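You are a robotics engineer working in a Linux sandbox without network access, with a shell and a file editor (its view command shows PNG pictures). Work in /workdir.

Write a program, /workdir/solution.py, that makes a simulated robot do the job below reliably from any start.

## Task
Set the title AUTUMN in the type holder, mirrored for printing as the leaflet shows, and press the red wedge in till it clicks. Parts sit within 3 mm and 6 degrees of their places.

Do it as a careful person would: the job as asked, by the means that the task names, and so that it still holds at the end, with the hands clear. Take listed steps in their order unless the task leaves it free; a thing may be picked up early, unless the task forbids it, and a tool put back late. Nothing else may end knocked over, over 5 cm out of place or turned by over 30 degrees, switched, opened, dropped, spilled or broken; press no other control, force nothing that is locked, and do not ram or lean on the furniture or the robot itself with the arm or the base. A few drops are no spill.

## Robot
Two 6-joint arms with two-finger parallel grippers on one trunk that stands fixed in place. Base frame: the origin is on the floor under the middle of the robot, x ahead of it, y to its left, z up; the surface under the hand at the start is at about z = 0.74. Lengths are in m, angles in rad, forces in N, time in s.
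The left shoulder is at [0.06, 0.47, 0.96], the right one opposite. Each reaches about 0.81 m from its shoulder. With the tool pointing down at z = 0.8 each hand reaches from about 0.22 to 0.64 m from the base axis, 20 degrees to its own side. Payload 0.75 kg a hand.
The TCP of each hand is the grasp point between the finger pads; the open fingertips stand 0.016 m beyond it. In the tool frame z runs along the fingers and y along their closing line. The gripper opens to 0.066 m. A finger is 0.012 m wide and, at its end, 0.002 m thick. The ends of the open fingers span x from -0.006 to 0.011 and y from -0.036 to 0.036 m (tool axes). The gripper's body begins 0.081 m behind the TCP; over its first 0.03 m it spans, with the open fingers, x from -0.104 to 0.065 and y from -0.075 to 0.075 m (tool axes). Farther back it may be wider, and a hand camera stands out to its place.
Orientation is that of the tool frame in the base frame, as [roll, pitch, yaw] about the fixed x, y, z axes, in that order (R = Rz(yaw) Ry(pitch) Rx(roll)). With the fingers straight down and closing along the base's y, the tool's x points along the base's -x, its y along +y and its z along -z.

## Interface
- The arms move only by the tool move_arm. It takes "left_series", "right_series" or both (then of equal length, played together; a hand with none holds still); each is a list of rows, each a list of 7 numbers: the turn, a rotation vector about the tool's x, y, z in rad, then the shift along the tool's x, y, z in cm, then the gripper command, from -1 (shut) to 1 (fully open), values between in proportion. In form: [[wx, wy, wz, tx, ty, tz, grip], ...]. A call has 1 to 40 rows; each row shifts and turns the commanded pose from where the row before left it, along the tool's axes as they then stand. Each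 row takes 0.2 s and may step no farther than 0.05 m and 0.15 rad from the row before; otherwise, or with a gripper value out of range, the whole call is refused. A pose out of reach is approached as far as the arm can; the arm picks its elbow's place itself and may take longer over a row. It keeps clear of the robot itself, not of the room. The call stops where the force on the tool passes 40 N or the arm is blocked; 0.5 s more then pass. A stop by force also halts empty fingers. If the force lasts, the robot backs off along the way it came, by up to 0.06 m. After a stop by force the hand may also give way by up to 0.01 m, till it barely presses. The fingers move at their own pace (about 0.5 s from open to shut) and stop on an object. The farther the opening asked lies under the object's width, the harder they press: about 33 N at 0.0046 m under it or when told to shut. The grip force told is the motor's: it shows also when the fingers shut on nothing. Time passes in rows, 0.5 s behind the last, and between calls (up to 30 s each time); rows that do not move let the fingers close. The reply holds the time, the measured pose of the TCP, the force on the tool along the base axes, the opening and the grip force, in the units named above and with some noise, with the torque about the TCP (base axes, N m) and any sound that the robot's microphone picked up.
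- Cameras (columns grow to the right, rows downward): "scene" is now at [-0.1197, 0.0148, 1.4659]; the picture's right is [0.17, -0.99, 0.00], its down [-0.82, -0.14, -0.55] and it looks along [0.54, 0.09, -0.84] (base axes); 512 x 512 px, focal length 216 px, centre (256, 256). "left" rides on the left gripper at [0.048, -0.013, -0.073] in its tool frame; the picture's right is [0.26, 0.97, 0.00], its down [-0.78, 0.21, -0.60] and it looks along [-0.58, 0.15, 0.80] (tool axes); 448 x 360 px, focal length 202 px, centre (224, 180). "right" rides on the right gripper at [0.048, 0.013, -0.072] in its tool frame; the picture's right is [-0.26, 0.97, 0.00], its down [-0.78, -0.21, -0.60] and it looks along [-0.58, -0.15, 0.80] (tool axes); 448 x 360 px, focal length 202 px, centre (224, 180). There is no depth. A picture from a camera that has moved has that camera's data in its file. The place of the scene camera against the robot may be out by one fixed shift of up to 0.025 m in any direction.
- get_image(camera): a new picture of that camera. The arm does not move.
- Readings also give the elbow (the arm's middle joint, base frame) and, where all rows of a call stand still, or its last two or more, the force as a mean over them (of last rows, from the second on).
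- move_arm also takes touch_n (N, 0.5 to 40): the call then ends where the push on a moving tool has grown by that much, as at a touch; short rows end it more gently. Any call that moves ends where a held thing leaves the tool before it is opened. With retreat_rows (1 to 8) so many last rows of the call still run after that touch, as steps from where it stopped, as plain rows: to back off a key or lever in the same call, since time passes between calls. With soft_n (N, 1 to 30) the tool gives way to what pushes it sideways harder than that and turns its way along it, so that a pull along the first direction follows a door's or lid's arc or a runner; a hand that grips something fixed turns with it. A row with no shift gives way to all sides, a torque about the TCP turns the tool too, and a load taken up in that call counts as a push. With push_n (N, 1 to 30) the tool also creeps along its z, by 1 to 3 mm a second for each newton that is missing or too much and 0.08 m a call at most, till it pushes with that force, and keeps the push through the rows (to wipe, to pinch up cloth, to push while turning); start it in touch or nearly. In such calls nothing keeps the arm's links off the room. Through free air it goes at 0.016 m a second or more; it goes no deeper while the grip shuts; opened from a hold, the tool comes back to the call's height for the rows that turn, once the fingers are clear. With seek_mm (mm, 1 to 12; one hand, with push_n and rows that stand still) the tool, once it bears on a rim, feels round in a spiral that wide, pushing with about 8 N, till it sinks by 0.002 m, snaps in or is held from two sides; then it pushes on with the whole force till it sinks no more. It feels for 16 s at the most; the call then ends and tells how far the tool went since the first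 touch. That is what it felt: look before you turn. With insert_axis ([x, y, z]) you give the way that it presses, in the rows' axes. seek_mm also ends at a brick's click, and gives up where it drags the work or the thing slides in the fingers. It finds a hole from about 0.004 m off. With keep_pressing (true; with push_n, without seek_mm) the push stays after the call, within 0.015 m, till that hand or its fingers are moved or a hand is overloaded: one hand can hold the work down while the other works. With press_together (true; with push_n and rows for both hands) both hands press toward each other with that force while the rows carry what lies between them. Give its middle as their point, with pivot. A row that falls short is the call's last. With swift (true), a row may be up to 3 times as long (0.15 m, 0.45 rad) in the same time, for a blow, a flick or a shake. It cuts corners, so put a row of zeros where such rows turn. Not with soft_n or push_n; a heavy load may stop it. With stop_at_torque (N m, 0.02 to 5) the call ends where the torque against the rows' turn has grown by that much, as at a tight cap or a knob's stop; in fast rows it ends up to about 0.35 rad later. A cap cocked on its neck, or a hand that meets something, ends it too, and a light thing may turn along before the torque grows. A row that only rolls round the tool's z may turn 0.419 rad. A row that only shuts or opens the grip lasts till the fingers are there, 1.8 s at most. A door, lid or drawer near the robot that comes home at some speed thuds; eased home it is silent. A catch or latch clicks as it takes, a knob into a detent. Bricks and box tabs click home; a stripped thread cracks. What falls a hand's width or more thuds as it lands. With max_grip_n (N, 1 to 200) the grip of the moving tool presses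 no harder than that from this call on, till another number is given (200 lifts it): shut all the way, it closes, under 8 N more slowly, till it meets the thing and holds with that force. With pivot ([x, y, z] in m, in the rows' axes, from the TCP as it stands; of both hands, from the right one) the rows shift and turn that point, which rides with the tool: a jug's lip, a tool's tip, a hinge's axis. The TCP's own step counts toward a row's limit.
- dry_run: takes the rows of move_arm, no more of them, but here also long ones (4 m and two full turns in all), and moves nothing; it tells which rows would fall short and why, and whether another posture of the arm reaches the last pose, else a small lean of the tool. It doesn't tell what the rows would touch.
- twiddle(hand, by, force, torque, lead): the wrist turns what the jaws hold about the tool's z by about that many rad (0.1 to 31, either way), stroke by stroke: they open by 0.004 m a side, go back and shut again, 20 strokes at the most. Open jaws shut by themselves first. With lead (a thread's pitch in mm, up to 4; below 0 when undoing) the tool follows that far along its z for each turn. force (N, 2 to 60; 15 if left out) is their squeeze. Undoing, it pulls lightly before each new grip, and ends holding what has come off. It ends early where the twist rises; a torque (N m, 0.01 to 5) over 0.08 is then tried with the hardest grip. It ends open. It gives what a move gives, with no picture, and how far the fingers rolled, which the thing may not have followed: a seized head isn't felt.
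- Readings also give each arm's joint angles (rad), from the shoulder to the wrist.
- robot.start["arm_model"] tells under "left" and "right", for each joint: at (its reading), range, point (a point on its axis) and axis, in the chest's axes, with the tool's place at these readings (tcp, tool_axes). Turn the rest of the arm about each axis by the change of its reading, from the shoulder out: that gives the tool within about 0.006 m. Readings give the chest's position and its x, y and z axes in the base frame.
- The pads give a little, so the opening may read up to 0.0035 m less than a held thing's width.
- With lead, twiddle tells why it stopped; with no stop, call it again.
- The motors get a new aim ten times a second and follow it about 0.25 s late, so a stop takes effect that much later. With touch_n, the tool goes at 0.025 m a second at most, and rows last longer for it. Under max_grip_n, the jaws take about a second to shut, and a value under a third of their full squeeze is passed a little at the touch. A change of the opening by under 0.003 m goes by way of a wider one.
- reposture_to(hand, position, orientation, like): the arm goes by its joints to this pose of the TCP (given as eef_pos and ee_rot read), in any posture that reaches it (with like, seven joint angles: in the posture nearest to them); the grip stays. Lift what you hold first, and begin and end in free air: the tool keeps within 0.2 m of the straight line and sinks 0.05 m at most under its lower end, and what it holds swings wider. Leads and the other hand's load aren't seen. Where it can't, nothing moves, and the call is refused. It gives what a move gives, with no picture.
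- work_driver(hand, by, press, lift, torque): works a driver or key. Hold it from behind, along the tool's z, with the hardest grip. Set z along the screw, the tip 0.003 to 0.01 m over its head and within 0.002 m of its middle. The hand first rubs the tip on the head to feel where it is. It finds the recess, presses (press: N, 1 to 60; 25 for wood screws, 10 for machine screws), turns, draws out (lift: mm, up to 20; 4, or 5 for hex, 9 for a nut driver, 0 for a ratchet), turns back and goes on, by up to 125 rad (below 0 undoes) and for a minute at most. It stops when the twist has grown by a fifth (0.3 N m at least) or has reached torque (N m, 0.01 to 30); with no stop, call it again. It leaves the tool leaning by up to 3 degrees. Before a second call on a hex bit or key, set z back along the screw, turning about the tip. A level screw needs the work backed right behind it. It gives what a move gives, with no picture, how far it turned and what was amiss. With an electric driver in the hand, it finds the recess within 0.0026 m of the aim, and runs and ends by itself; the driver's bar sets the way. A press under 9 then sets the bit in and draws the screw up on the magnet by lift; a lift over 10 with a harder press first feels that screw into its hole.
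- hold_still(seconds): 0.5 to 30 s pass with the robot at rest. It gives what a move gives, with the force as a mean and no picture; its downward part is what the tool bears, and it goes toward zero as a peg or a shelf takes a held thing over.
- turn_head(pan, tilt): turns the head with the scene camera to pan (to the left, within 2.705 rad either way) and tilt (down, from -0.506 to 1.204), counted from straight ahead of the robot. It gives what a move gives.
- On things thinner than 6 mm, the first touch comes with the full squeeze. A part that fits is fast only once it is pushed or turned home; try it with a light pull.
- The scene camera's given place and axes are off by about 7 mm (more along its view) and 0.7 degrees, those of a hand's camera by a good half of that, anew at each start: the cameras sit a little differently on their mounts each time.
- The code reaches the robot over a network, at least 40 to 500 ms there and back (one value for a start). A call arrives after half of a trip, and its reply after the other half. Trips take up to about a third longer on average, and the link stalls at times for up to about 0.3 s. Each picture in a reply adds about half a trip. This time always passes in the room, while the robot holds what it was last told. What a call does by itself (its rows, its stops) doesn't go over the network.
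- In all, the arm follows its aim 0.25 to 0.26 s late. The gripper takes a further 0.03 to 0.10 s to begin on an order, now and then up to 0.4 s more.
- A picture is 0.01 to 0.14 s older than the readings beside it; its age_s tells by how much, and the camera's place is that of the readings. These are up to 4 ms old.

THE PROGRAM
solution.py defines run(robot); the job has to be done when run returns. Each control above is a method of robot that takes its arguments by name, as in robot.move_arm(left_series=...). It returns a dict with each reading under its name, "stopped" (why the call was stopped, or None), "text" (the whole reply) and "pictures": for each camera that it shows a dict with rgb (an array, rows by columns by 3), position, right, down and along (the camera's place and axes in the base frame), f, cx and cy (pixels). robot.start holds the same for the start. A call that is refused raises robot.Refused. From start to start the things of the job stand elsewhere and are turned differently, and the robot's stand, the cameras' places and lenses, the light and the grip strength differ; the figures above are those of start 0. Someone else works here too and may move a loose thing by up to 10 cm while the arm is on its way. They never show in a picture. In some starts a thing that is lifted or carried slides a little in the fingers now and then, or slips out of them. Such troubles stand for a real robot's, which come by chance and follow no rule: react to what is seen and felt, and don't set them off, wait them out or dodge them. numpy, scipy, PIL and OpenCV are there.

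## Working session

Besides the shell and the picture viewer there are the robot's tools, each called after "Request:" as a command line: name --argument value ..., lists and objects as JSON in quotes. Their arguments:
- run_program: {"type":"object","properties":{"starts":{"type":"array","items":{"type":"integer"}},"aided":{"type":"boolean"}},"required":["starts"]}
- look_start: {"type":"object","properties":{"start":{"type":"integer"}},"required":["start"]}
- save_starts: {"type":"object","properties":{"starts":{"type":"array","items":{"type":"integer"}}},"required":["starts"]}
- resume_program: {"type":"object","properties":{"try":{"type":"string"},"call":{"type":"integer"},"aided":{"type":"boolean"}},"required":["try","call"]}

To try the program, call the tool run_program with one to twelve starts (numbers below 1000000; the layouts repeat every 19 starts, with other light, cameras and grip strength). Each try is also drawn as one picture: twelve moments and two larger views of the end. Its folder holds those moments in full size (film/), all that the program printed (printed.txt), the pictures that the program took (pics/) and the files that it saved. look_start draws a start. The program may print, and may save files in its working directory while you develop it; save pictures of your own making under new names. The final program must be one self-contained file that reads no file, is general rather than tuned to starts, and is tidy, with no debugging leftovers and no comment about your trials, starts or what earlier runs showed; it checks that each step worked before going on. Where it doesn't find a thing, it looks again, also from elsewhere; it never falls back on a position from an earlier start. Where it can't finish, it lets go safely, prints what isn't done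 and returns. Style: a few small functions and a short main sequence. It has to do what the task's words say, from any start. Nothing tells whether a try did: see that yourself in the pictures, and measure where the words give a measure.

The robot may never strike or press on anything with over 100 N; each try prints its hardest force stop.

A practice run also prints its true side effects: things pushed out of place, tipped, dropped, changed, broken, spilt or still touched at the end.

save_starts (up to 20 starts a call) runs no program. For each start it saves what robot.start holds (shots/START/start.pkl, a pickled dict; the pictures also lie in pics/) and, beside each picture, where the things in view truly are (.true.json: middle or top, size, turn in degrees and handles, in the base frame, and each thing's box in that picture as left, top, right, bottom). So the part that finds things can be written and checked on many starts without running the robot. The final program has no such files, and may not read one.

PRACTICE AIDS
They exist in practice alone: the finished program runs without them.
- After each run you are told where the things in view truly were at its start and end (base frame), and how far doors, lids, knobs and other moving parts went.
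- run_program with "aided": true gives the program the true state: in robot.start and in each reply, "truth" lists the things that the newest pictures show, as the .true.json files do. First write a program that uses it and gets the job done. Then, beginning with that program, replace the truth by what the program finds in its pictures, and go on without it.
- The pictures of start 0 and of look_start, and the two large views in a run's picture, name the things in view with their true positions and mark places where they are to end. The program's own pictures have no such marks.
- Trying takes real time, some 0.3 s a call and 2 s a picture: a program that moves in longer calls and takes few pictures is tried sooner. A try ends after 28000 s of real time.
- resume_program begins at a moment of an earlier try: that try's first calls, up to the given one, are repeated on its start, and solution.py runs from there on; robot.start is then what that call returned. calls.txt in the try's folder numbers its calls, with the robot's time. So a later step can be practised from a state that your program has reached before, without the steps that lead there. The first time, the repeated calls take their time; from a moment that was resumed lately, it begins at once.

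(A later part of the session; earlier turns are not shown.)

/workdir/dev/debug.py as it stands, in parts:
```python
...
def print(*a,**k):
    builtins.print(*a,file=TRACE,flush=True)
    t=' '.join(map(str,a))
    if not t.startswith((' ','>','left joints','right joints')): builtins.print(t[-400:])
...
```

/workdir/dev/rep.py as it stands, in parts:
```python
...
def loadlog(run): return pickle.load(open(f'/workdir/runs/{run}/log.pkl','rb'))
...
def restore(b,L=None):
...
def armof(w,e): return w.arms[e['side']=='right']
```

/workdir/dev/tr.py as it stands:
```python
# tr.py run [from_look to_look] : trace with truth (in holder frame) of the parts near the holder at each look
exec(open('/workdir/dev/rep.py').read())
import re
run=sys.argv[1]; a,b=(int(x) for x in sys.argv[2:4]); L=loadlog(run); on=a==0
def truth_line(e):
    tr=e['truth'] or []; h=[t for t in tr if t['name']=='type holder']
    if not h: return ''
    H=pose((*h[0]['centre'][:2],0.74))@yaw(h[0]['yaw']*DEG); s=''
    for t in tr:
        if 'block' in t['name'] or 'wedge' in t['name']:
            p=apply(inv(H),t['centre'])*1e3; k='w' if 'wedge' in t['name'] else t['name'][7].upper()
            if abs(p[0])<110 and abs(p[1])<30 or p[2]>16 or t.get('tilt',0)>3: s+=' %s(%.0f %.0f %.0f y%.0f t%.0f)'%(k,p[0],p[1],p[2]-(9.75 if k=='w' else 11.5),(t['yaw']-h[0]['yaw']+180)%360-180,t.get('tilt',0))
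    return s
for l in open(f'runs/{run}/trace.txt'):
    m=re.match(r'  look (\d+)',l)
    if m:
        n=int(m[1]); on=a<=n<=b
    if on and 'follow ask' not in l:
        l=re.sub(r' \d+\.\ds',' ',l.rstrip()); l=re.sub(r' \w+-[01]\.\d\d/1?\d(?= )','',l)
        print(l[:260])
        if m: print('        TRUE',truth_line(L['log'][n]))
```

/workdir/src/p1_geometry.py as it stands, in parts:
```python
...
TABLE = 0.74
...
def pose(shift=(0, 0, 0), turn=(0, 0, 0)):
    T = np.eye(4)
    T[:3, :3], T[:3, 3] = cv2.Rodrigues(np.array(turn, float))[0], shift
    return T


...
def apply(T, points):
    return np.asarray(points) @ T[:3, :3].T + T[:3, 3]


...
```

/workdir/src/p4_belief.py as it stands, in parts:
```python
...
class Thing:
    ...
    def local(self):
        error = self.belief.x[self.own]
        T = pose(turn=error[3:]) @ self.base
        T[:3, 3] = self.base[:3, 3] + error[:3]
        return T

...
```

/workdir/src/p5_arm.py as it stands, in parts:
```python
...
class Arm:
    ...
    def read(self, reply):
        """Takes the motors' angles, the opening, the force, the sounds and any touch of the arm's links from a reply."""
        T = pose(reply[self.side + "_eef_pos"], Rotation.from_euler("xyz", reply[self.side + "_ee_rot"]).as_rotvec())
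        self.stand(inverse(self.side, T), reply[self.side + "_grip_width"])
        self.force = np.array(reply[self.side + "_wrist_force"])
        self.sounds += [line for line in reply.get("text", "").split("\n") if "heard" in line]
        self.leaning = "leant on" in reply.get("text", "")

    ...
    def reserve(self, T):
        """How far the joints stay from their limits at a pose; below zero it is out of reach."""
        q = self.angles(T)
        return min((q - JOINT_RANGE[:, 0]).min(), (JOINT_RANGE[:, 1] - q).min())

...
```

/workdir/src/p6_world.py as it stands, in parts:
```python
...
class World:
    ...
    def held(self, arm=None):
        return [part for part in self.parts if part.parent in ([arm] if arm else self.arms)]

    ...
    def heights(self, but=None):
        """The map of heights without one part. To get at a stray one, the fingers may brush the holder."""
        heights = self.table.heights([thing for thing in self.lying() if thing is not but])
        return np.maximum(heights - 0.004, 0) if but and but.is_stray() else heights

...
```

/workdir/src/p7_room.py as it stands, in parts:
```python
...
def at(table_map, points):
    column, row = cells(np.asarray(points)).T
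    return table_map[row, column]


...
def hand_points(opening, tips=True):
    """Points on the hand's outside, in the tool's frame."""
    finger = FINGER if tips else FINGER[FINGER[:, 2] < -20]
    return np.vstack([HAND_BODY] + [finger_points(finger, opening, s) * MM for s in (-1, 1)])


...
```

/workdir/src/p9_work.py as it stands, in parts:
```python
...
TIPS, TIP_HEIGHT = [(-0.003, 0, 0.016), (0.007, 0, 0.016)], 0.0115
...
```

```bash
cd /workdir; python3 dev/tr.py 027_start655802 62 84 | cut -c1-250
```

```text
  look 62 call 284 r  W+1.00/88 V+1.00/62 M+0.95/38 U+1.00/53 U+1.00/49 T+1.00/52 A+0.84/57 wedge+1.00/27 holder+0.90/89 jump [0.0 0.2 -0.4 -0.0 0.0 -0.0]
        TRUE  A(71 -0 15 y0 t0) U(47 0 15 y0 t0) T(25 -0 15 y0 t0) U(2 0 15 y1 t0) M(-25 0 15 y1 t0) N(-54 -1 15 y1 t0)
> look_at call 284
  look 63 call 288 l  W+1.00/35 N+0.87/74 M+0.98/66 U+1.00/13 holder+0.93/85 jump [0.3 -1.0 0.7 0.2 -0.2 -0.0]
        TRUE  A(71 -0 15 y0 t0) U(47 0 15 y0 t0) T(25 -0 15 y0 t0) U(2 0 15 y1 t0) M(-25 0 15 y1 t0) N(-54 -1 15 y1 t0)
  row True A[70.2 0.5 15.0 0.4 2.5 -0.4] U[47.0 0.6 14.7 0.2 -1.3 -0.0] T[24.8 0.3 14.6 0.7 0.1 0.8] U[2.3 0.7 14.9 0.2 -0.8 0.3] M[-24.7 0.4 15.0 0.4 0.6 0.4] N[-54.2 0.0 15.8 0.2 -1.7 0.5]
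> plan call 288  wedge
> pick call 288  wedge right lean 0 open 46
  look 64 call 292 r  U+0.88/13 A+0.98/40 wedge+0.94/33 holder+0.92/57 jump [0.5 0.0 -0.4 -0.1 0.1 0.0]
        TRUE  A(71 -0 15 y0 t0) U(47 0 15 y0 t0) T(25 -0 15 y0 t0) U(2 0 15 y1 t0) M(-25 0 15 y1 t0) N(-54 -1 15 y1 t0)
    settle 1  from [-5.1 4.1 4.1 0.4 1.6 0.1] to [0.2 0.8 0.9 0.1 0.4 0.2] F [-5.  -2.3  2.3]
    settle 1  from [0.2 0.8 20.9 0.1 0.4 0.2] to [-0.4 -0.4 0.5 -0.1 0.7 0.4] F [-5.7 -3.1  3.4]
  look 65 call 295 r  A+0.86/40 wedge+1.00/35 holder+0.88/53 jump [-0.2 -0.2 0.2 -0.0 0.1 0.0]
        TRUE  A(71 -0 15 y0 t0) U(47 0 15 y0 t0) T(25 -0 15 y0 t0) U(2 0 15 y1 t0) M(-25 0 15 y1 t0) N(-54 -1 15 y1 t0)
    settle 0  from [-0.2 -0.6 0.3 -0.0 0.8 0.3] to [-0.2 -0.6 0.3 -0.0 0.8 0.3] F [-5.7 -3.1  3.4]
> put_down call 296  wedge
> carry call 296  wedge [ 0.335 -0.13   0.776]
  look 66 call 298 r  W+0.81/30 wedge+1.00/35 jump [-0.7 -0.5 0.5 0.1 -0.1 0.0]
        TRUE  A(71 -0 15 y0 t0) U(47 0 15 y0 t0) T(25 -0 15 y0 t0) U(2 0 15 y1 t0) M(-25 0 15 y1 t0) N(-54 -1 15 y1 t0) w(93 -202 37 y-176 t1)
    settle 1  from [2.5 -0.6 30.2 -1.1 -0.4 0.2] to [0.8 -1.8 0.3 -0.4 -0.0 -0.2] F [1.7 2.  2.5]
    settle 2  from [0.8 -1.8 7.3 -0.4 -0.0 -0.2] to [0.1 -0.4 0.1 0.5 0.0 0.4] F [1.4 1.6 9.8]
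> plan call 303  wedge
> pick call 303  wedge left lean 40 open 46
  look 67 call 307 l  wedge+0.95/28 jump [-0.6 0.0 0.1 -0.0 -0.0 0.0]
        TRUE  A(71 -0 15 y0 t0) U(47 0 15 y0 t0) T(25 -0 15 y0 t0) U(2 0 15 y1 t0) M(-25 0 15 y1 t0) N(-54 -1 15 y1 t0)
    settle 1  from [-4.0 -3.5 0.1 -0.3 1.4 -1.2] to [0.3 0.8 1.6 0.0 0.1 -0.2] F [-2.9  4.6  2.8]
    settle 1  from [0.3 0.8 21.6 0.0 0.1 -0.2] to [0.0 1.0 1.5 0.3 -0.3 0.0] F [-3.5  6.6  6.6]
  look 68 call 310 l  wedge+1.00/35 jump [-0.6 0.3 0.8 -0.1 -0.1 -0.1]
        TRUE  A(71 -0 15 y0 t0) U(47 0 15 y0 t0) T(25 -0 15 y0 t0) U(2 0 15 y1 t0) M(-25 0 15 y1 t0) N(-54 -1 15 y1 t0)
    settle 0  from [0.5 0.3 0.4 0.2 -0.3 -0.4] to [0.5 0.3 0.4 0.2 -0.3 -0.4] F [-3.5  6.6  6.6]
> set_part call 311  wedge
> carry call 311  wedge [0.551 0.024 0.793]
  look 69 call 313 l  W+0.97/84 N+1.00/48 V+1.00/62 M+1.00/84 U+1.00/54 T+1.00/31 wedge+1.00/24 holder+0.88/115 jump [-2.7 -1.1 -0.8 0.1 -0.5 0.1] | held in holder [-77.9 1.0 51.3 -1.0 0.9 -0.0] in hand [0.5 -0.5 -0.7 -0.7 -1.0 -0.4]
        TRUE  A(71 -0 15 y0 t0) U(47 0 15 y0 t0) T(25 -0 15 y0 t0) U(2 0 15 y1 t0) M(-25 0 15 y1 t0) N(-54 -1 15 y1 t0) w(-77 2 49 y-180 t1)
> set_part call 313  wedge
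    settle 1  from [-2.3 1.0 9.3 -1.0 0.9 -0.0] to [0.5 0.5 0.3 -0.3 0.0 0.2] F [-0.6  1.5  1.6]
  look 70 call 315 l  W+0.91/57 N+1.00/43 V+0.98/62 M+1.00/84 U+1.00/58 T+1.00/20 wedge+0.90/28 holder+0.90/110 jump [-0.2 -0.2 0.1 -0.1 -0.1 0.1] | held in holder [-74.6 0.7 42.0 -0.6 -0.9 -0.2] in hand [0.8 -0.5 -0.3 -0.8 0.0 -0.5]
        TRUE  A(71 -0 15 y0 t0) U(47 0 15 y0 t0) T(25 -0 15 y0 t0) U(2 0 15 y1 t0) M(-25 0 15 y1 t0) N(-54 -1 15 y1 t0) w(-74 1 40 y-180 t1)
    settle 1  from [1.0 0.7 14.7 -0.6 -0.9 -0.2] to [-0.6 -0.1 0.2 -0.5 -0.9 -0.3] F [-3.4  2.5  5. ]
  look 71 call 317 l  W+0.92/21 N+0.90/63 V+0.95/62 M+0.96/78 U+1.00/39 wedge+0.87/28 holder+0.82/90 jump [-0.3 -0.3 -0.0 0.0 -0.0 -0.1] | held in holder [-76.6 0.1 27.5 -0.6 -0.7 -0.2] in hand [0.7 -0.6 -0.5 -0.8 -0.2 -0.7]
        TRUE  A(71 -0 15 y0 t0) U(47 0 15 y0 t0) T(25 -0 15 y0 t0) U(2 0 15 y1 t0) M(-25 0 15 y1 t0) N(-54 0 15 y0 t0) w(-76 -0 25 y-180 t1)
    settle 2  from [-1.0 0.1 2.2 -0.6 -0.7 -0.2] to [-0.2 -0.2 -0.9 -0.6 -0.3 0.3] F [-4.1  4.3  7.6]
    settle 2 FAIL from [-0.2 -0.2 5.1 -0.6 -0.3 0.3] to [0.6 0.7 5.2 0.1 -0.8 -0.4] F [-10.5   9.9  14.3]
  look 72 call 322 l  N+0.94/65 V+0.95/62 M+0.93/79 U+1.00/33 wedge+0.96/29 holder+0.93/85 jump [-0.1 0.1 -0.2 -0.0 0.0 -0.0] | held in holder [-75.4 0.0 24.6 0.0 -0.5 -0.1] in hand [0.6 -0.6 -0.6 -0.8 -0.5 -0.7]
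        TRUE  A(71 -0 15 y0 t0) U(47 0 15 y0 t0) T(25 -0 15 y0 t0) U(3 0 15 y0 t0) M(-24 0 15 y-1 t0) N(-53 0 15 y-1 t1) w(-74 -0 23 y-180 t1)
    settle 6 FAIL from [0.2 0.4 -2.7 0.0 -0.5 -0.1] to [0.1 -0.6 -2.9 -1.2 0.5 -0.7] F [-13.4  10.2   6.3]
  look 73 call 329 l  N+1.00/65 V+0.95/62 M+0.96/78 U+1.00/32 wedge+0.88/29 holder+0.94/77 jump [-0.2 -0.5 -0.1 -0.0 -0.0 -0.0] | held in holder [-75.7 -0.5 24.3 -1.1 0.7 -0.7] in hand [0.6 -0.6 -0.6 -0.8 -0.7 -0.7]
        TRUE  A(71 -0 15 y0 t0) U(47 0 15 y0 t0) T(25 -0 15 y0 t0) U(3 0 15 y0 t0) M(-24 0 15 y-1 t0) N(-53 0 15 y-1 t0) w(-74 -0 22 y179 t0)
    settle 6 FAIL from [-0.1 -0.1 -1.0 -1.1 0.7 -0.7] to [0.0 -0.9 -0.6 -1.0 -0.3 -0.5] F [14.5 -7.1 -3.3]
    settle 3 FAIL from [0.0 -0.9 5.4 -1.0 -0.3 -0.5] to [1.2 0.5 5.7 0.3 -1.4 0.3] F [ 3.2  1.1 10.3]
  look 74 call 339 l  N+1.00/65 V+0.92/62 M+0.98/79 U+1.00/37 wedge+0.96/29 holder+0.86/79 jump [-0.5 -0.0 -0.3 -0.1 -0.1 0.1] | held in holder [-75.2 -0.0 24.9 0.2 -1.3 0.2] in hand [0.6 -0.7 -0.6 -0.8 -0.7 -0.7]
        TRUE  A(71 -0 15 y0 t0) U(47 0 15 y0 t0) T(25 -0 15 y0 t0) U(3 0 15 y0 t0) M(-24 0 15 y0 t0) N(-52 0 15 y0 t0) w(-74 -0 23 y-180 t2)
    settle 6 FAIL from [0.4 0.8 -2.4 0.2 -1.3 0.2] to [0.2 1.4 -0.8 -0.3 0.0 -0.0] F [ 3.5 -0.2  0. ]
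  look 75 call 346 l  N+0.94/65 V+0.97/62 M+0.93/79 U+1.00/39 wedge+0.88/29 holder+0.96/79 jump [-0.2 -0.4 0.1 -0.0 0.0 0.0] | held in holder [-75.4 1.0 26.2 -0.3 -0.3 -0.0] in hand [0.5 -0.7 -0.5 -0.8 -0.4 -0.7]
        TRUE  A(71 -0 15 y0 t0) U(47 0 15 y0 t0) T(25 -0 15 y0 t0) U(3 0 15 y0 t0) M(-24 0 15 y0 t1) N(-53 0 16 y0 t2) w(-74 1 24 y-180 t1)
    settle 3  from [0.2 1.8 0.9 -0.3 -0.3 -0.0] to [-0.0 -0.0 0.7 -0.6 -0.3 -0.4] F [ 6.  -1.9  0. ]
    settle 3 FAIL from [-0.0 -0.0 6.7 -0.6 -0.3 -0.4] to [0.8 1.6 4.9 -0.8 -1.3 0.0] F [-13.3  10.9  14.6]
  look 76 call 353 l  N+0.98/66 V+0.95/62 M+0.96/84 U+1.00/38 wedge+0.88/29 holder+0.93/87 jump [-0.0 -0.0 -0.2 -0.1 -0.0 0.0] | held in holder [-75.0 0.6 24.4 -0.8 -1.0 0.0] in hand [0.6 -0.7 -0.6 -0.8 -0.7 -0.7]
        TRUE  A(71 -0 15 y0 t0) U(47 0 15 y0 t0) T(25 -0 15 y0 t0) U(3 0 15 y0 t0) M(-23 0 15 y0 t0) N(-52 0 15 y0 t1) w(-74 1 22 y-180 t2)
    settle 6 FAIL from [0.6 0.6 -2.9 -0.8 -1.0 0.0] to [-0.2 -1.3 -2.8 -2.1 0.4 -0.7] F [-12.9   9.1   5.2]
  look 77 call 360 l  W+0.92/21 N+1.00/66 V+0.95/62 M+0.96/80 U+1.00/31 wedge+0.96/29 holder+0.88/93 jump [-0.1 -0.4 -0.2 0.2 -0.1 -0.1] | held in holder [-75.8 -0.6 24.7 -1.9 0.6 -0.7] in hand [0.6 -0.7 -0.6 -0.8 -0.8 -0.7]
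        TRUE  A(71 -0 15 y0 t0) U(47 0 15 y0 t0) T(25 -0 15 y0 t0) U(3 0 15 y0 t0) M(-24 0 15 y0 t0) N(-53 0 15 y0 t0) w(-74 -0 22 y179 t1)
    settle 6 FAIL from [-0.2 -0.6 -0.6 -1.9 0.6 -0.7] to [0.8 0.5 -0.4 -1.9 -0.1 -0.3] F [-1.6  3.1  2.3]
    settle 3 FAIL from [0.8 0.5 5.6 -1.9 -0.1 -0.3] to [1.2 1.3 5.0 -0.6 -1.3 -0.6] F [ 0.3  3.8 13.9]
  look 78 call 370 l  W-1.00/20 N+1.00/66 V+0.91/62 M+0.98/84 U+1.00/38 wedge+0.89/30 holder+0.93/101 jump [-0.3 0.2 -0.2 -0.1 -0.0 0.0] | held in holder [-74.9 0.9 24.2 -0.6 -1.1 -0.6] in hand [0.6 -0.7 -0.6 -0.8 -0.9 -0.6]
        TRUE  A(71 -0 15 y0 t0) U(47 0 15 y0 t0) T(25 -0 15 y0 t0) U(3 0 15 y-1 t0) M(-23 0 15 y-1 t0) N(-52 0 15 y-1 t1) w(-73 1 22 y179 t2)
    settle 6 FAIL from [0.7 0.4 -3.1 -0.6 -1.1 -0.6] to [0.1 -0.7 -2.6 -1.3 0.7 -0.6] F [-2.   2.2  3.4]
  look 79 call 377 l  N+0.95/66 V+0.94/62 M+0.96/77 U+1.00/34 wedge+0.89/30 holder+0.82/94 jump [-0.3 -0.5 0.0 0.0 -0.1 0.0] | held in holder [-75.6 0.5 24.5 -1.2 0.9 -0.6] in hand [0.6 -0.7 -0.7 -0.7 -1.0 -0.6]
        TRUE  A(71 -0 15 y0 t0) U(47 0 15 y0 t0) T(25 -0 15 y0 t0) U(3 0 15 y0 t0) M(-24 0 15 y0 t0) N(-53 0 15 y-1 t0) w(-74 1 22 y179 t0)
    settle 6 FAIL from [-0.0 0.0 -0.8 -1.2 0.9 -0.6] to [0.8 0.4 -1.0 -1.5 0.2 -0.5] F [-3.4  5.4  3.1]
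    settle 3 FAIL from [0.8 0.4 5.0 -1.5 0.2 -0.5] to [1.3 0.9 4.9 -0.4 -1.0 -0.5] F [ 1.7  3.4 12.7]
  look 80 call 387 l  W-0.91/20 N+1.00/66 V+0.92/62 M+0.94/84 U+1.00/36 wedge+0.89/30 holder+0.93/100 jump [-0.3 0.2 -0.2 -0.2 -0.1 0.0] | held in holder [-74.8 0.9 24.1 -0.4 -1.1 -0.6] in hand [0.6 -0.7 -0.6 -0.7 -0.9 -0.6]
        TRUE  A(71 -0 15 y0 t0) U(47 0 15 y0 t0) T(25 -0 15 y0 t0) U(4 0 15 y-1 t0) M(-23 0 15 y-1 t0) N(-52 0 15 y-1 t1) w(-73 1 22 y179 t2)
    settle 6 FAIL from [0.8 2.1 -3.2 -0.4 -1.1 -0.6] to [0.3 -0.3 -2.3 -2.5 0.7 0.0] F [-14.1   9.4   4.1]
  look 81 call 394 l  W+1.00/22 N+0.94/66 V+0.99/62 M+0.94/78 U+1.00/35 wedge+0.88/29 holder+0.94/83 jump [-0.3 -0.6 0.1 0.2 -0.1 -0.1] | held in holder [-75.2 -1.0 24.7 -2.4 0.5 0.2] in hand [0.6 -0.7 -0.6 -0.7 -0.6 -0.6]
        TRUE  A(71 -0 15 y0 t0) U(47 0 15 y0 t0) T(25 -0 15 y0 t0) U(3 0 15 y-1 t0) M(-24 0 15 y-1 t1) N(-53 0 15 y-1 t3) w(-74 -0 23 y-180 t2)
    settle 6 FAIL from [0.4 0.2 -0.6 -2.4 0.5 0.2] to [0.5 -0.6 -0.7 -2.0 -0.1 -0.8] F [-11.1   7.3   4. ]
    settle 2 FAIL from [0.5 -0.6 5.3 -2.0 -0.1 -0.8] to [0.9 0.1 4.7 -1.6 -1.4 0.2] F [ 5.2  2.9 13.1]
  look 82 call 403 l  W+0.93/23 N+0.95/66 V+0.91/62 M+0.94/81 U+1.00/37 wedge+0.86/29 holder+0.94/93 jump [-0.1 0.1 -0.4 -0.1 -0.1 0.0] | held in holder [-75.0 -1.3 24.2 -1.6 -1.2 0.1] in hand [0.6 -0.7 -0.7 -0.7 -0.7 -0.5]
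        TRUE  A(71 -0 15 y0 t0) U(47 0 15 y0 t0) T(25 -0 15 y0 t0) U(3 0 15 y-1 t0) M(-24 0 15 y-1 t0) N(-53 0 15 y-1 t2) w(-74 -1 22 y-180 t2)
    settle 6  from [0.6 -2.3 -3.1 -1.6 -1.2 0.1] to [0.3 0.3 -0.8 -1.4 1.4 -0.0] F [-5.4  4.2  1.3]
  look 83 call 410 l  N+0.89/66 V+0.97/62 M+0.95/75 U+1.00/35 wedge+0.96/29 holder+0.94/77 jump [-0.4 -0.2 0.2 -0.1 0.1 0.1] | held in holder [-75.4 1.6 26.0 -1.5 1.0 -0.2] in hand [0.6 -0.7 -0.6 -0.7 -0.4 -0.5]
        TRUE  A(71 -0 15 y0 t0) U(47 0 15 y0 t0) T(25 1 15 y0 t0) U(3 0 15 y0 t0) M(-24 0 15 y0 t1) N(-53 0 16 y0 t4) w(-74 2 24 y-180 t1)
    settle 6 FAIL from [0.2 0.6 0.7 -1.5 1.0 -0.2] to [0.8 0.7 -0.6 -1.5 1.2 -0.5] F [11.4 -4.   4.3]
    settle 3 FAIL from [0.8 0.7 5.4 -1.5 1.2 -0.5] to [1.6 2.5 4.8 -0.2 -0.1 0.0] F [10.4 -4.4  7.9]
  look 84 call 420 l  N+1.00/69 V+0.97/62 M+0.96/81 U+1.00/37 wedge+0.88/29 holder+0.94/77 jump [-0.3 -0.1 -0.3 -0.1 -0.0 0.0] | held in holder [-74.6 3.6 24.2 -0.2 -0.1 -0.0] in hand [0.6 -0.7 -0.6 -0.7 -0.4 -0.5]
        TRUE  A(71 1 15 y0 t0) U(47 0 15 y0 t0) T(25 1 15 y0 t0) U(4 0 15 y0 t0) M(-23 0 15 y0 t0) N(-52 0 15 y0 t0) w(-73 4 22 y-180 t1)
  SETBACK in set_part : the wedge doesn't go between the rails
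Setback: the wedge doesn't go between the rails.
> recover call 420
> survey call 421
```

```bash
cd /workdir; cat dev/ps.py dev/rep.py; ls runs/027_start655802 | head -20; ls runs/027_start655802/film; ls runs/027_start655802/pics | sed -n 60,90p
```

```text
# ps.py run cols scale n... : sheet of the program's own pictures by their running number (0 = first get_image)
import sys,glob,cv2,numpy as np,os
run,cols,s=sys.argv[1],int(sys.argv[2]),float(sys.argv[3])
F=sorted((f for f in glob.glob(f'/workdir/runs/{run}/pics/*.png') if not os.path.basename(f).startswith('000_')),key=lambda f:int(os.path.basename(f).split('_')[0]))
ims=[]
for n in sys.argv[4:]:
    im=cv2.resize((255*(cv2.imread(F[int(n)])/255.)**0.7).astype(np.uint8),None,fx=s,fy=s,interpolation=cv2.INTER_CUBIC); cv2.putText(im,n,(4,20),0,0.7,(0,255,255),2); ims.append(im)
ims+=[ims[0]*0]*(-len(ims)%cols)
cv2.imwrite('/workdir/pics/a.png',np.vstack([np.hstack(ims[i:i+cols]) for i in range(0,len(ims),cols)]))
# replay of new-format logs
exec(open('/workdir/dev/lib.py').read())
import json
def loadlog(run): return pickle.load(open(f'/workdir/runs/{run}/log.pkl','rb'))
START={'left_eef_pos':[0.27,0.1,1.07],'left_ee_rot':[3.129,0,3.138],'left_grip_width':0.066,'right_eef_pos':[0.27,-0.1,1.07],'right_ee_rot':[3.129,0,3.138],'right_grip_width':0.066,'left_wrist_force':[0,0,0],'right_wrist_force':[0,0,0]}
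def restore(b,L=None):
    s=pickle.loads(b); w=World(FakeRobot(START)); w.belief.x,w.belief.P=s['x'].copy(),s['P'].copy()
    for a,d in zip(w.arms,s['arms']): vars(a).update(d)
    ts=[]; w.active=s.get('active') and w.arms[s['active']=='right']
    for d in s['things']:
        t=Thing.__new__(Thing); vars(t).update(d); t.belief=w.belief; ts.append(t)
        if t.kind=='holder': w.holder=t
        else: w.parts.append(t)
    for t in ts:
        if getattr(t,'grip',None): t.grip=Grip(w.arms[t.grip[0]=='right'],*t.grip[1:])
        t.parent={None:None,'holder':w.holder,'left':w.arms[0],'right':w.arms[1]}[t.parent]
    if L is not None and 'table' in L: vars(w.table).update({k:v.astype(np.float32 if k=='leaflet' else np.uint8) for k,v in L['table'].items()})
    return w
def pic(e): return dict(rgb=cv2.imdecode(e['png'],1),f=e['f'],cx=e['cx'],cy=e['cy'])
def armof(w,e): return w.arms[e['side']=='right']
calls.txt
film
film.png
log.pkl
map.png
pics
printed.txt
solution.py
trace.txt
v000.jpg
v001.jpg
v002.jpg
v003.jpg
v004.jpg
v005.jpg
v006.jpg
v007.jpg
v008.jpg
v009.jpg
v010.jpg
00_0s.png
01_67s.png
02_113s.png
03_189s.png
04_327s.png
05_460s.png
06_708s.png
07_932s.png
08_1164s.png
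09_1445s.png
10_1689s.png
11_2024s.png
1041_left.png
1049_left.json
1049_left.png
1056_left.json
1056_left.png
105_right.json
105_right.png
1063_left.json
1063_left.png
1067_left.json
1067_left.png
1069_left.json
1069_left.png
1071_left.json
1071_left.png
1074_right.json
1074_right.png
1076_right.json
1076_right.png
1078_right.json
1078_right.png
1081_left.json
1081_left.png
111_right.json
111_right.png
119_right.json
119_right.png
128_right.json
128_right.png
132_right.json
132_right.png
```

```bash
cd /workdir; python3 - <<'E'
import cv2,numpy as np
a=cv2.imread('runs/027_start655802/pics/322_left.png') if __import__('os').path.exists('runs/027_start655802/pics/322_left.png') else None
print(a is None)
E
ls runs/027_start655802/pics | grep -E '^3[12]'; python3 dev/ps.py 027_start655802 2 2.2 70 71 72 76
```

```text
True
312_right.json
312_right.png
315_right.json
315_right.png
322_right.json
322_right.png
327_left.json
327_left.png
```

View /workdir/pics/a.png

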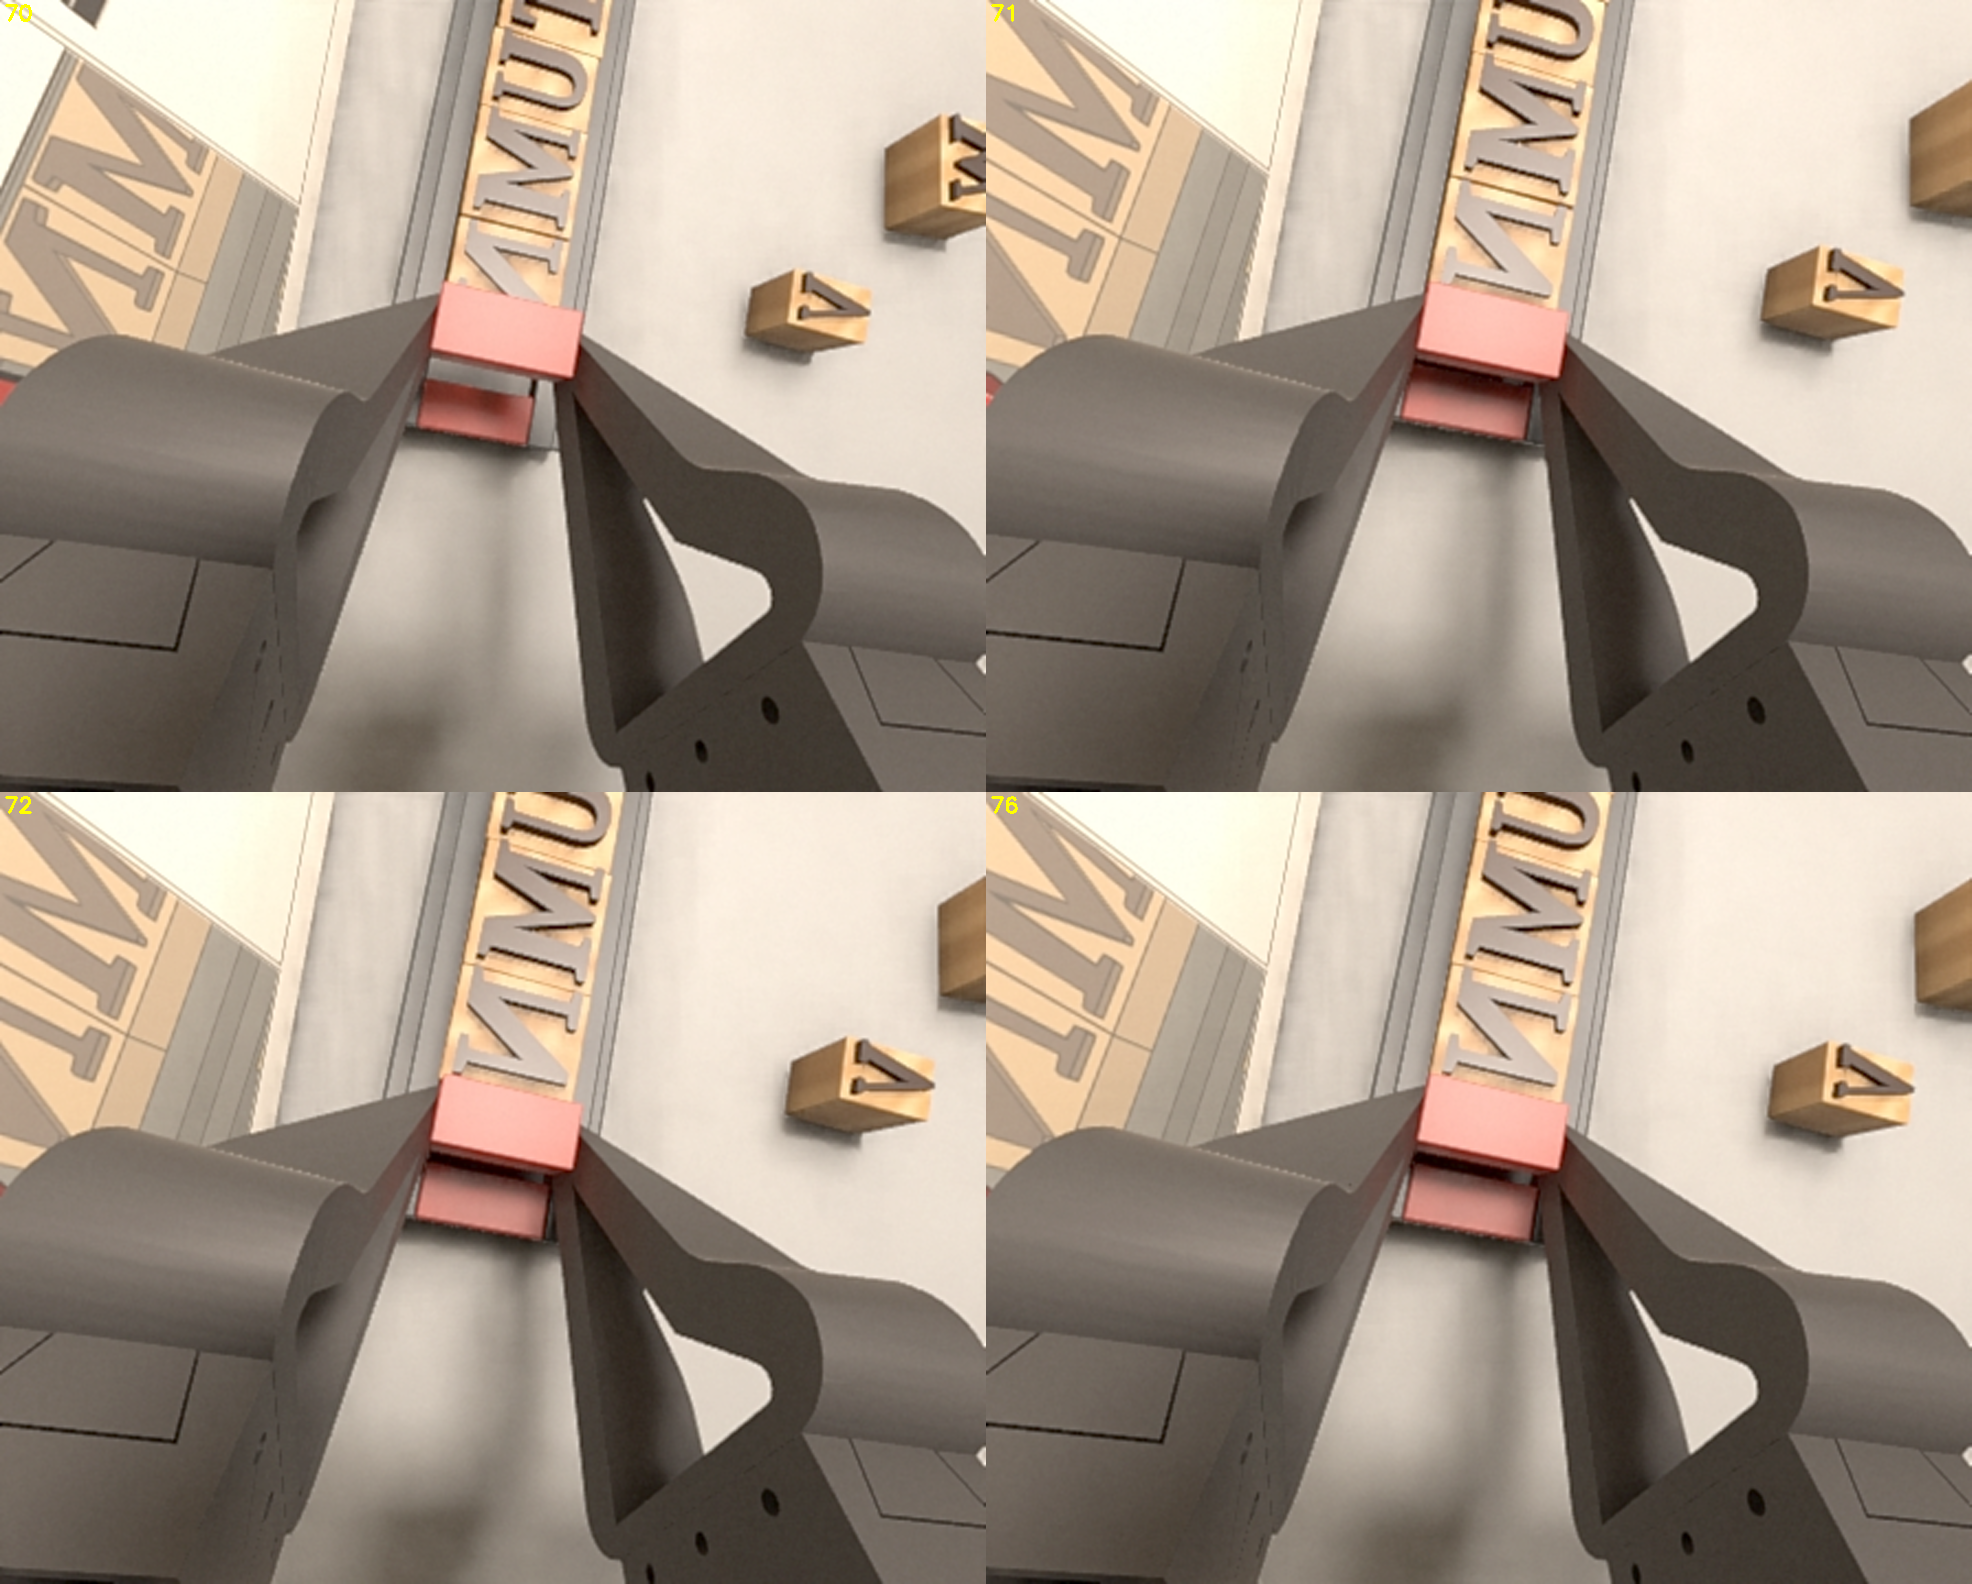

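View /workdir/runs/027_start655802/film/04_327s.png

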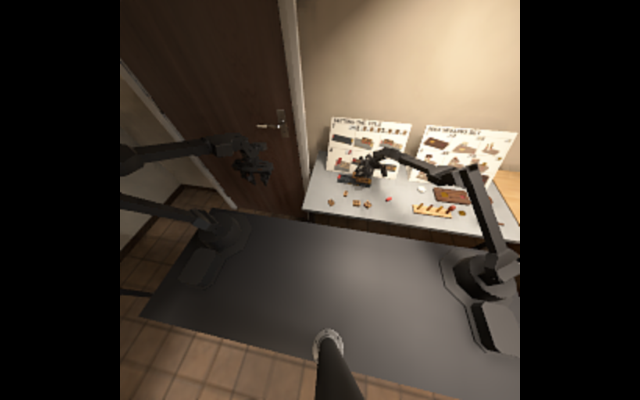

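```bash
cd /workdir; awk '/  look 69 /{on=1} /  look 77 /{on=0} on' runs/027_start655802/trace.txt | cut -c1-200 | grep -v '^  look' ; python3 - <<'E'
exec(open('/workdir/dev/rep.py').read())
L=loadlog('027_start655802')
for n in (70,71,72,76):
    e=L['log'][n]; w=restore(e['before'],L); a=armof(w,e); print(n,a.q.round(3),'reserve',a.reserve(a.pose()))
    p=w.held()[0]; print(' tool in wedge',(inv(p.local())[:3,3]*1e3).round(1), 'tips',(apply(inv(p.local()),TIPS)*1e3).round(1))
    print(' tool',a.pose()[:3,3], 'holder',w.holder.pose()[:3,3])
    P=apply(a.pose(),hand_points(a.opening)); h=w.heights(); c=P[:,2]-TABLE-at(h,P); i=np.argsort(c)[:40:4]; print(np.c_[P[i],c[i]].round(3))
print([ (t['name'],t['centre'],t.get('size')) for t in L['log'][72]['truth']])
E
```

```text
> set_part call 313  wedge 
      follow ask [  2.6   0.   40.6  33.2 -47.1 -50.4] miss [  0.1   7.1 -15.7  -3.7   9.6  12. ] play [ 2  5  3  1 -1 -1]
    settle 1  from [-2.3 1.0 9.3 -1.0 0.9 -0.0] to [0.5 0.5 0.3 -0.3 0.0 0.2] F [-0.6  1.5  1.6]
      follow ask [  0.   24.2   0.    4.5 -15.  -15.6] miss [ -1.6  -2.6   7.1   7.9  -3.4 -12.1] play [ 3 12 -4  2 -1 -2]
    settle 1  from [1.0 0.7 14.7 -0.6 -0.9 -0.2] to [-0.6 -0.1 0.2 -0.5 -0.9 -0.3] F [-3.4  2.5  5. ]
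      follow ask [  7.    0.    0.  -19.7 -11.2  13.6] miss [-2.8  0.9  6.  13.1 -2.8  3.5] play [  6  11 -10  -1  -1   1]
      follow ask [  0.    0.   -0.8   3.7   0.  -18.2] miss [-0.   0.4 -0.2 -3.4  0.9 10.3] play [ 6 11 -9  5 -2 -1]
    settle 2  from [-1.0 0.1 2.2 -0.6 -0.7 -0.2] to [-0.2 -0.2 -0.9 -0.6 -0.3 0.3] F [-4.1  4.3  7.6]
      follow ask [  0.    9.2   0.    5.9  -8.4 -17.9] miss [ 0.  -8.2 -1.8 -5.   7.5  1. ] play [  6  20  -8  10 -10  -2]
      follow ask [ 0.   9.   0.   3.9 -6.2  0. ] miss [-1.5 -6.4 -1.6  5.4  6.5 -6.6] play [  8  27  -6   1 -16   5]
    settle 2 FAIL from [-0.2 -0.2 5.1 -0.6 -0.3 0.3] to [0.6 0.7 5.2 0.1 -0.8 -0.4] F [-10.5   9.9  14.3]
      follow ask [  0.    0.  -12.  -11.4  16.   18.5] miss [  0.4   2.5   5.5   6.1 -10.   -4.8] play [ 7 24 -3 -8 12  1]
      follow ask [  0.    0.  -11.8 -10.9  14.6  10.7] miss [ 1.7  1.   4.5 -4.3 -4.7 -1.3] play [ 6 23 -3 -1  1  1]
      follow ask [ 0.   0.  -9.3 -4.6  7.   9.6] miss [ 0.2  2.4  2.5 -1.1  1.1 -3.7] play [ 6 21 -3  0  1  5]
      follow ask [ 0.   0.  -5.7  2.3  0.   4. ] miss [ -0.8   9.2 -13.8  -8.2  16.3   8.4] play [  6  12  -3  10 -15   1]
      follow ask [ 0.   0.  -6.   1.8  0.   4.1] miss [-0.3  1.5  3.7 -1.   1.3 -2.7] play [  7  10  -7  11 -16   4]
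      follow ask [ 0.   0.  -5.8  2.4  0.   2.5] miss [-0.3  3.6 -1.7 -3.9  3.2 -3.4] play [  7   6  -3  15 -19   8]
    settle 6 FAIL from [0.2 0.4 -2.7 0.0 -0.5 -0.1] to [0.1 -0.6 -2.9 -1.2 0.5 -0.7] F [-13.4  10.2   6.3]
      follow ask [ 0.   0.   0.   5.  -1.3  2.6] miss [-0.1  1.6 -2.8 -4.6  1.9  1.6] play [  7   5  -1  19 -21   6]
      follow ask [0.  0.  0.  4.5 0.  0. ] miss [ 0.1 -0.6  1.3 -4.3 -1.2  0.3] play [  7   5  -2  24 -20   6]
      follow ask [ 0.   0.   0.   4.6  0.  -1.5] miss [-1.6  3.8 -4.1  3.7  0.9 -3.8] play [  8   2   2   1 -21   2]
      follow ask [ 0.  -5.4  7.   0.   0.   0. ] miss [-1.5  5.9 -5.1  8.2 -1.6 -3.9] play [ 10 -18   9  -7 -19   6]
      follow ask [ 0.  -7.2  9.6 -2.9  0.  -2.1] miss [ 0.7 -1.1  5.7  1.3 -7.  -0.9] play [  9 -12   3  -8 -12  -1]
      follow ask [ 0.   0.   0.   4.   0.  -5.6] miss [ -1.1  -6.   15.2   9.4  -6.6 -14.5] play [ 10  -6 -12   1  -6  -1]
    settle 6 FAIL from [-0.1 -0.1 -1.0 -1.1 0.7 -0.7] to [0.0 -0.9 -0.6 -1.0 -0.3 -0.5] F [14.5 -7.1 -3.3]
      follow ask [  0.    0.   22.2  15.5 -29.9 -25.3] miss [-1.2 -7.  -3.9 -1.4 15.3 12.7] play [12  1  3  2 -1 -1]
      follow ask [  0.    0.   21.8  15.3 -28.3 -31. ] miss [  1.4 -11.3   6.3   4.2  -1.9   5.8] play [10 12  3  1 -1 -1]
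      follow ask [ 0.   7.9  0.  -5.1 -5.1 -8.6] miss [-0.1 -8.2  1.4  7.3  2.2  3.8] play [10 20  2 -9 -4 -5]
    settle 3 FAIL from [0.0 -0.9 5.4 -1.0 -0.3 -0.5] to [1.2 0.5 5.7 0.3 -1.4 0.3] F [ 3.2  1.1 10.3]
      follow ask [  0.    0.  -13.6 -17.7  19.5  19.8] miss [  2.3  -0.4   7.5  -0.6 -13.4 -10.1] play [ 8 21 -3 -1  1  1]
      follow ask [  0.    0.  -10.3 -10.   13.3  18.8] miss [-0.9  2.4  5.3  6.4 -6.  -6.4] play [ 9 18 -9 -8  1  2]
      follow ask [ 0.   0.  -9.4 -5.2 10.1  7.1] miss [  1.7   4.   -6.6 -14.9  18.4   2. ] play [ 7 14 -3 -1  1  2]
      follow ask [ 0.   0.  -6.2  0.  -9.6 13.9] miss [ 0.5  1.5  3.7 -0.2  0.2 -3.3] play [ 7 13 -7 -1 -1  2]
      follow ask [ 0.   0.  -5.8  0.   0.   4.1] miss [  0.6   3.7  -8.9 -11.    0.2  11.2] play [ 6  9 -3 10 -2  1]
      follow ask [ 0.   0.   0.   4.6  6.  -3.2] miss [-1.1  0.2  2.2  3.  -7.  -5.2] play [ 7  9 -6  2  8 -2]
    settle 6 FAIL from [0.4 0.8 -2.4 0.2 -1.3 0.2] to [0.2 1.4 -0.8 -0.3 0.0 -0.0] F [ 3.5 -0.2  0. ]
      follow ask [ 0.   0.   0.  -3.8  8.1  4.4] miss [ 0.3 -0.2  2.6  1.2 -6.3 -0.6] play [ 7  9 -8 -3 15  2]
      follow ask [ 0.   0.   0.   2.2  2.6 -3.2] miss [-0.5  1.3 -0.7 -1.5  3.6  0.6] play [ 7  8 -8  3  2 -2]
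      follow ask [ 0.   0.   0.   4.9 -3.3 -2.9] miss [-0.1 -1.6 -0.3 -1.9  2.4 -2.7] play [ 7 10 -7  5 -4  1]
    settle 3  from [0.2 1.8 0.9 -0.3 -0.3 -0.0] to [-0.0 -0.0 0.7 -0.6 -0.3 -0.4] F [ 6.  -1.9  0. ]
      follow ask [  0.   11.8   0.    5.9 -10.2  -6. ] miss [-0.4 -7.8 -0.9 -0.9  3.   2.6] play [ 8 20 -6  6 -1 -4]
      follow ask [ 0.   8.4  0.   2.  -2.  -3.2] miss [-1.6 -6.9  1.   7.6 -0.1 -0.9] play [ 9 27 -7  2 -1 -3]
      follow ask [ 0.   8.3  0.   1.5  0.  -6.3] miss [-2.2 -4.7 -3.6  7.   4.6  3.2] play [12 31 -4  1 -6 -6]
    settle 3 FAIL from [-0.0 -0.0 6.7 -0.6 -0.3 -0.4] to [0.8 1.6 4.9 -0.8 -1.3 0.0] F [-13.3  10.9  14.6]
      follow ask [  0.    0.  -13.6 -14.7  18.5  15.6] miss [-0.7  6.4 -1.8  6.3 -2.7 -1. ] play [12 25 -3 -2  2  2]
      follow ask [  0.    0.  -11.6 -10.1  13.7   8.9] miss [  0.5   0.   10.5   7.1 -13.2  -6.4] play [ 12  25 -14  -9  15   8]
      follow ask [  0.    0.  -11.4  -9.3  13.5   8.3] miss [ 2.2 -2.   8.9 -7.2 -7.8  1.8] play [ 10  27 -23  -2  23   2]
      follow ask [ 0.   0.  -7.5  0.   4.4  2.7] miss [ -0.7  11.5 -18.7 -11.8  20.9   6.1] play [10 15 -3 10  2  2]
      follow ask [ 0.   0.  -7.   1.5  0.  11.4] miss [ 0.7 -0.5  7.1 -4.2 -1.4 -7.8] play [ 10  16 -11  15   3   9]
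      follow ask [ 0.   0.  -6.5  2.4  0.   8.7] miss [-0.3  4.  -1.3 -1.9  5.   0.5] play [10 12 -3 16 -2  1]
    settle 6 FAIL from [0.6 0.6 -2.9 -0.8 -1.0 0.0] to [-0.2 -1.3 -2.8 -2.1 0.4 -0.7] F [-12.9   9.1   5.2]
70 [0.53  1.081 0.843 0.814 0.975 1.617] reserve 0.10935731980534058
 tool in wedge [-11.8  -0.8  25.3] tips [[-3.5 -0.6 11.3]
 [ 4.1 -0.7 17.9]]
 tool [0.552 0.035 0.808] holder [ 0.547 -0.051  0.74 ]
[[0.537 0.02  0.801 0.021]
 [0.566 0.027 0.794 0.03 ]
 [0.566 0.024 0.796 0.033]
 [0.566 0.034 0.798 0.034]
 [0.565 0.021 0.798 0.035]
 [0.531 0.032 0.801 0.038]
 [0.528 0.044 0.802 0.038]
 [0.531 0.028 0.804 0.041]
 [0.528 0.039 0.806 0.043]
 [0.531 0.025 0.807 0.044]]
71 [0.529 1.102 0.851 0.826 0.957 1.589] reserve 0.08784283875930177
 tool in wedge [-11.7  -1.   25.6] tips [[-3.6 -0.7 11.5]
 [ 4.  -0.8 18. ]]
 tool [0.551 0.037 0.793] holder [ 0.547 -0.051  0.74 ]
[[0.534 0.03  0.779 0.015]
 [0.537 0.027 0.781 0.018]
 [0.566 0.035 0.783 0.02 ]
 [0.568 0.023 0.784 0.02 ]
 [0.568 0.02  0.786 0.023]
 [0.528 0.045 0.787 0.024]
 [0.565 0.028 0.779 0.025]
 [0.572 0.027 0.79  0.026]
 [0.576 0.037 0.792 0.028]
 [0.565 0.023 0.784 0.03 ]]
72 [0.531 1.107 0.852 0.83  0.943 1.575] reserve 0.08284233387428386
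 tool in wedge [-11.6  -1.1  25.5] tips [[-3.5 -0.8 11.4]
 [ 4.1 -0.9 17.9]]
 tool [0.552 0.036 0.79 ] holder [ 0.547 -0.051  0.74 ]
[[0.535 0.029 0.775 0.012]
 [0.534 0.026 0.778 0.014]
 [0.531 0.036 0.779 0.016]
 [0.566 0.034 0.78  0.017]
 [0.534 0.021 0.782 0.019]
 [0.565 0.019 0.783 0.02 ]
 [0.573 0.03  0.784 0.02 ]
 [0.531 0.029 0.786 0.023]
 [0.528 0.039 0.788 0.024]
 [0.537 0.025 0.79  0.026]]
76 [0.528 1.12  0.833 0.84  0.96  1.58 ] reserve 0.07040154548824806
 tool in wedge [-11.6  -1.1  25.5] tips [[-3.4 -0.9 11.5]
 [ 4.1 -1.  18. ]]
 tool [0.553 0.036 0.79 ] holder [ 0.547 -0.051  0.74 ]
[[0.535 0.029 0.775 0.012]
 [0.535 0.026 0.778 0.014]
 [0.532 0.036 0.779 0.016]
 [0.535 0.023 0.78  0.017]
 [0.535 0.021 0.783 0.019]
 [0.532 0.032 0.783 0.019]
 [0.529 0.044 0.783 0.02 ]
 [0.532 0.029 0.786 0.023]
 [0.529 0.039 0.788 0.024]
 [0.532 0.025 0.789 0.026]]
[('type holder', [0.539, -0.045, 0.753], [0.194, 0.06, 0.027]), ('letter-a type block', [0.534, -0.116, 0.766], [0.025, 0.03, 0.023]), ('letter-u type block', [0.536, -0.092, 0.766], [0.023, 0.03, 0.023]), ('letter-t type block', [0.537, -0.07, 0.766], [0.021, 0.03, 0.023]), ('letter-u type block', [0.539, -0.048, 0.766], [0.023, 0.03, 0.023]), ('letter-m type block', [0.541, -0.021, 0.766], [0.031, 0.03, 0.023]), ('letter-n type block', [0.543, 0.008, 0.766], [0.027, 0.03, 0.023]), ('locking wedge', [0.544, 0.029, 0.773], [0.014, 0.029, 0.02]), ('letter-v type block', [0.431, -0.005, 0.752], [0.019, 0.03, 0.023]), ('type leaflet', [0.695, -0.079, 0.873], [0.42, 0.193, 0.265]), ('letter-w type block', [0.373, -0.067, 0.752], [0.035, 0.03, 0.023]), ('stove pillar', [0.396, -0.381, 0.773], [0.012, 0.012, 0.056]), ('stove pillar', [0.396, -0.427, 0.773], [0.012, 0.012, 0.056]), ('stove pillar', [0.396, -0.473, 0.773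], [0.012, 0.012, 0.056]), ('pillar rack', [0.396, -0.45, 0.746], [0.18, 0.05, 0.012]), ('seal handle', [0.396, -0.519, 0.777], [0.024, 0.024, 0.066])]
```

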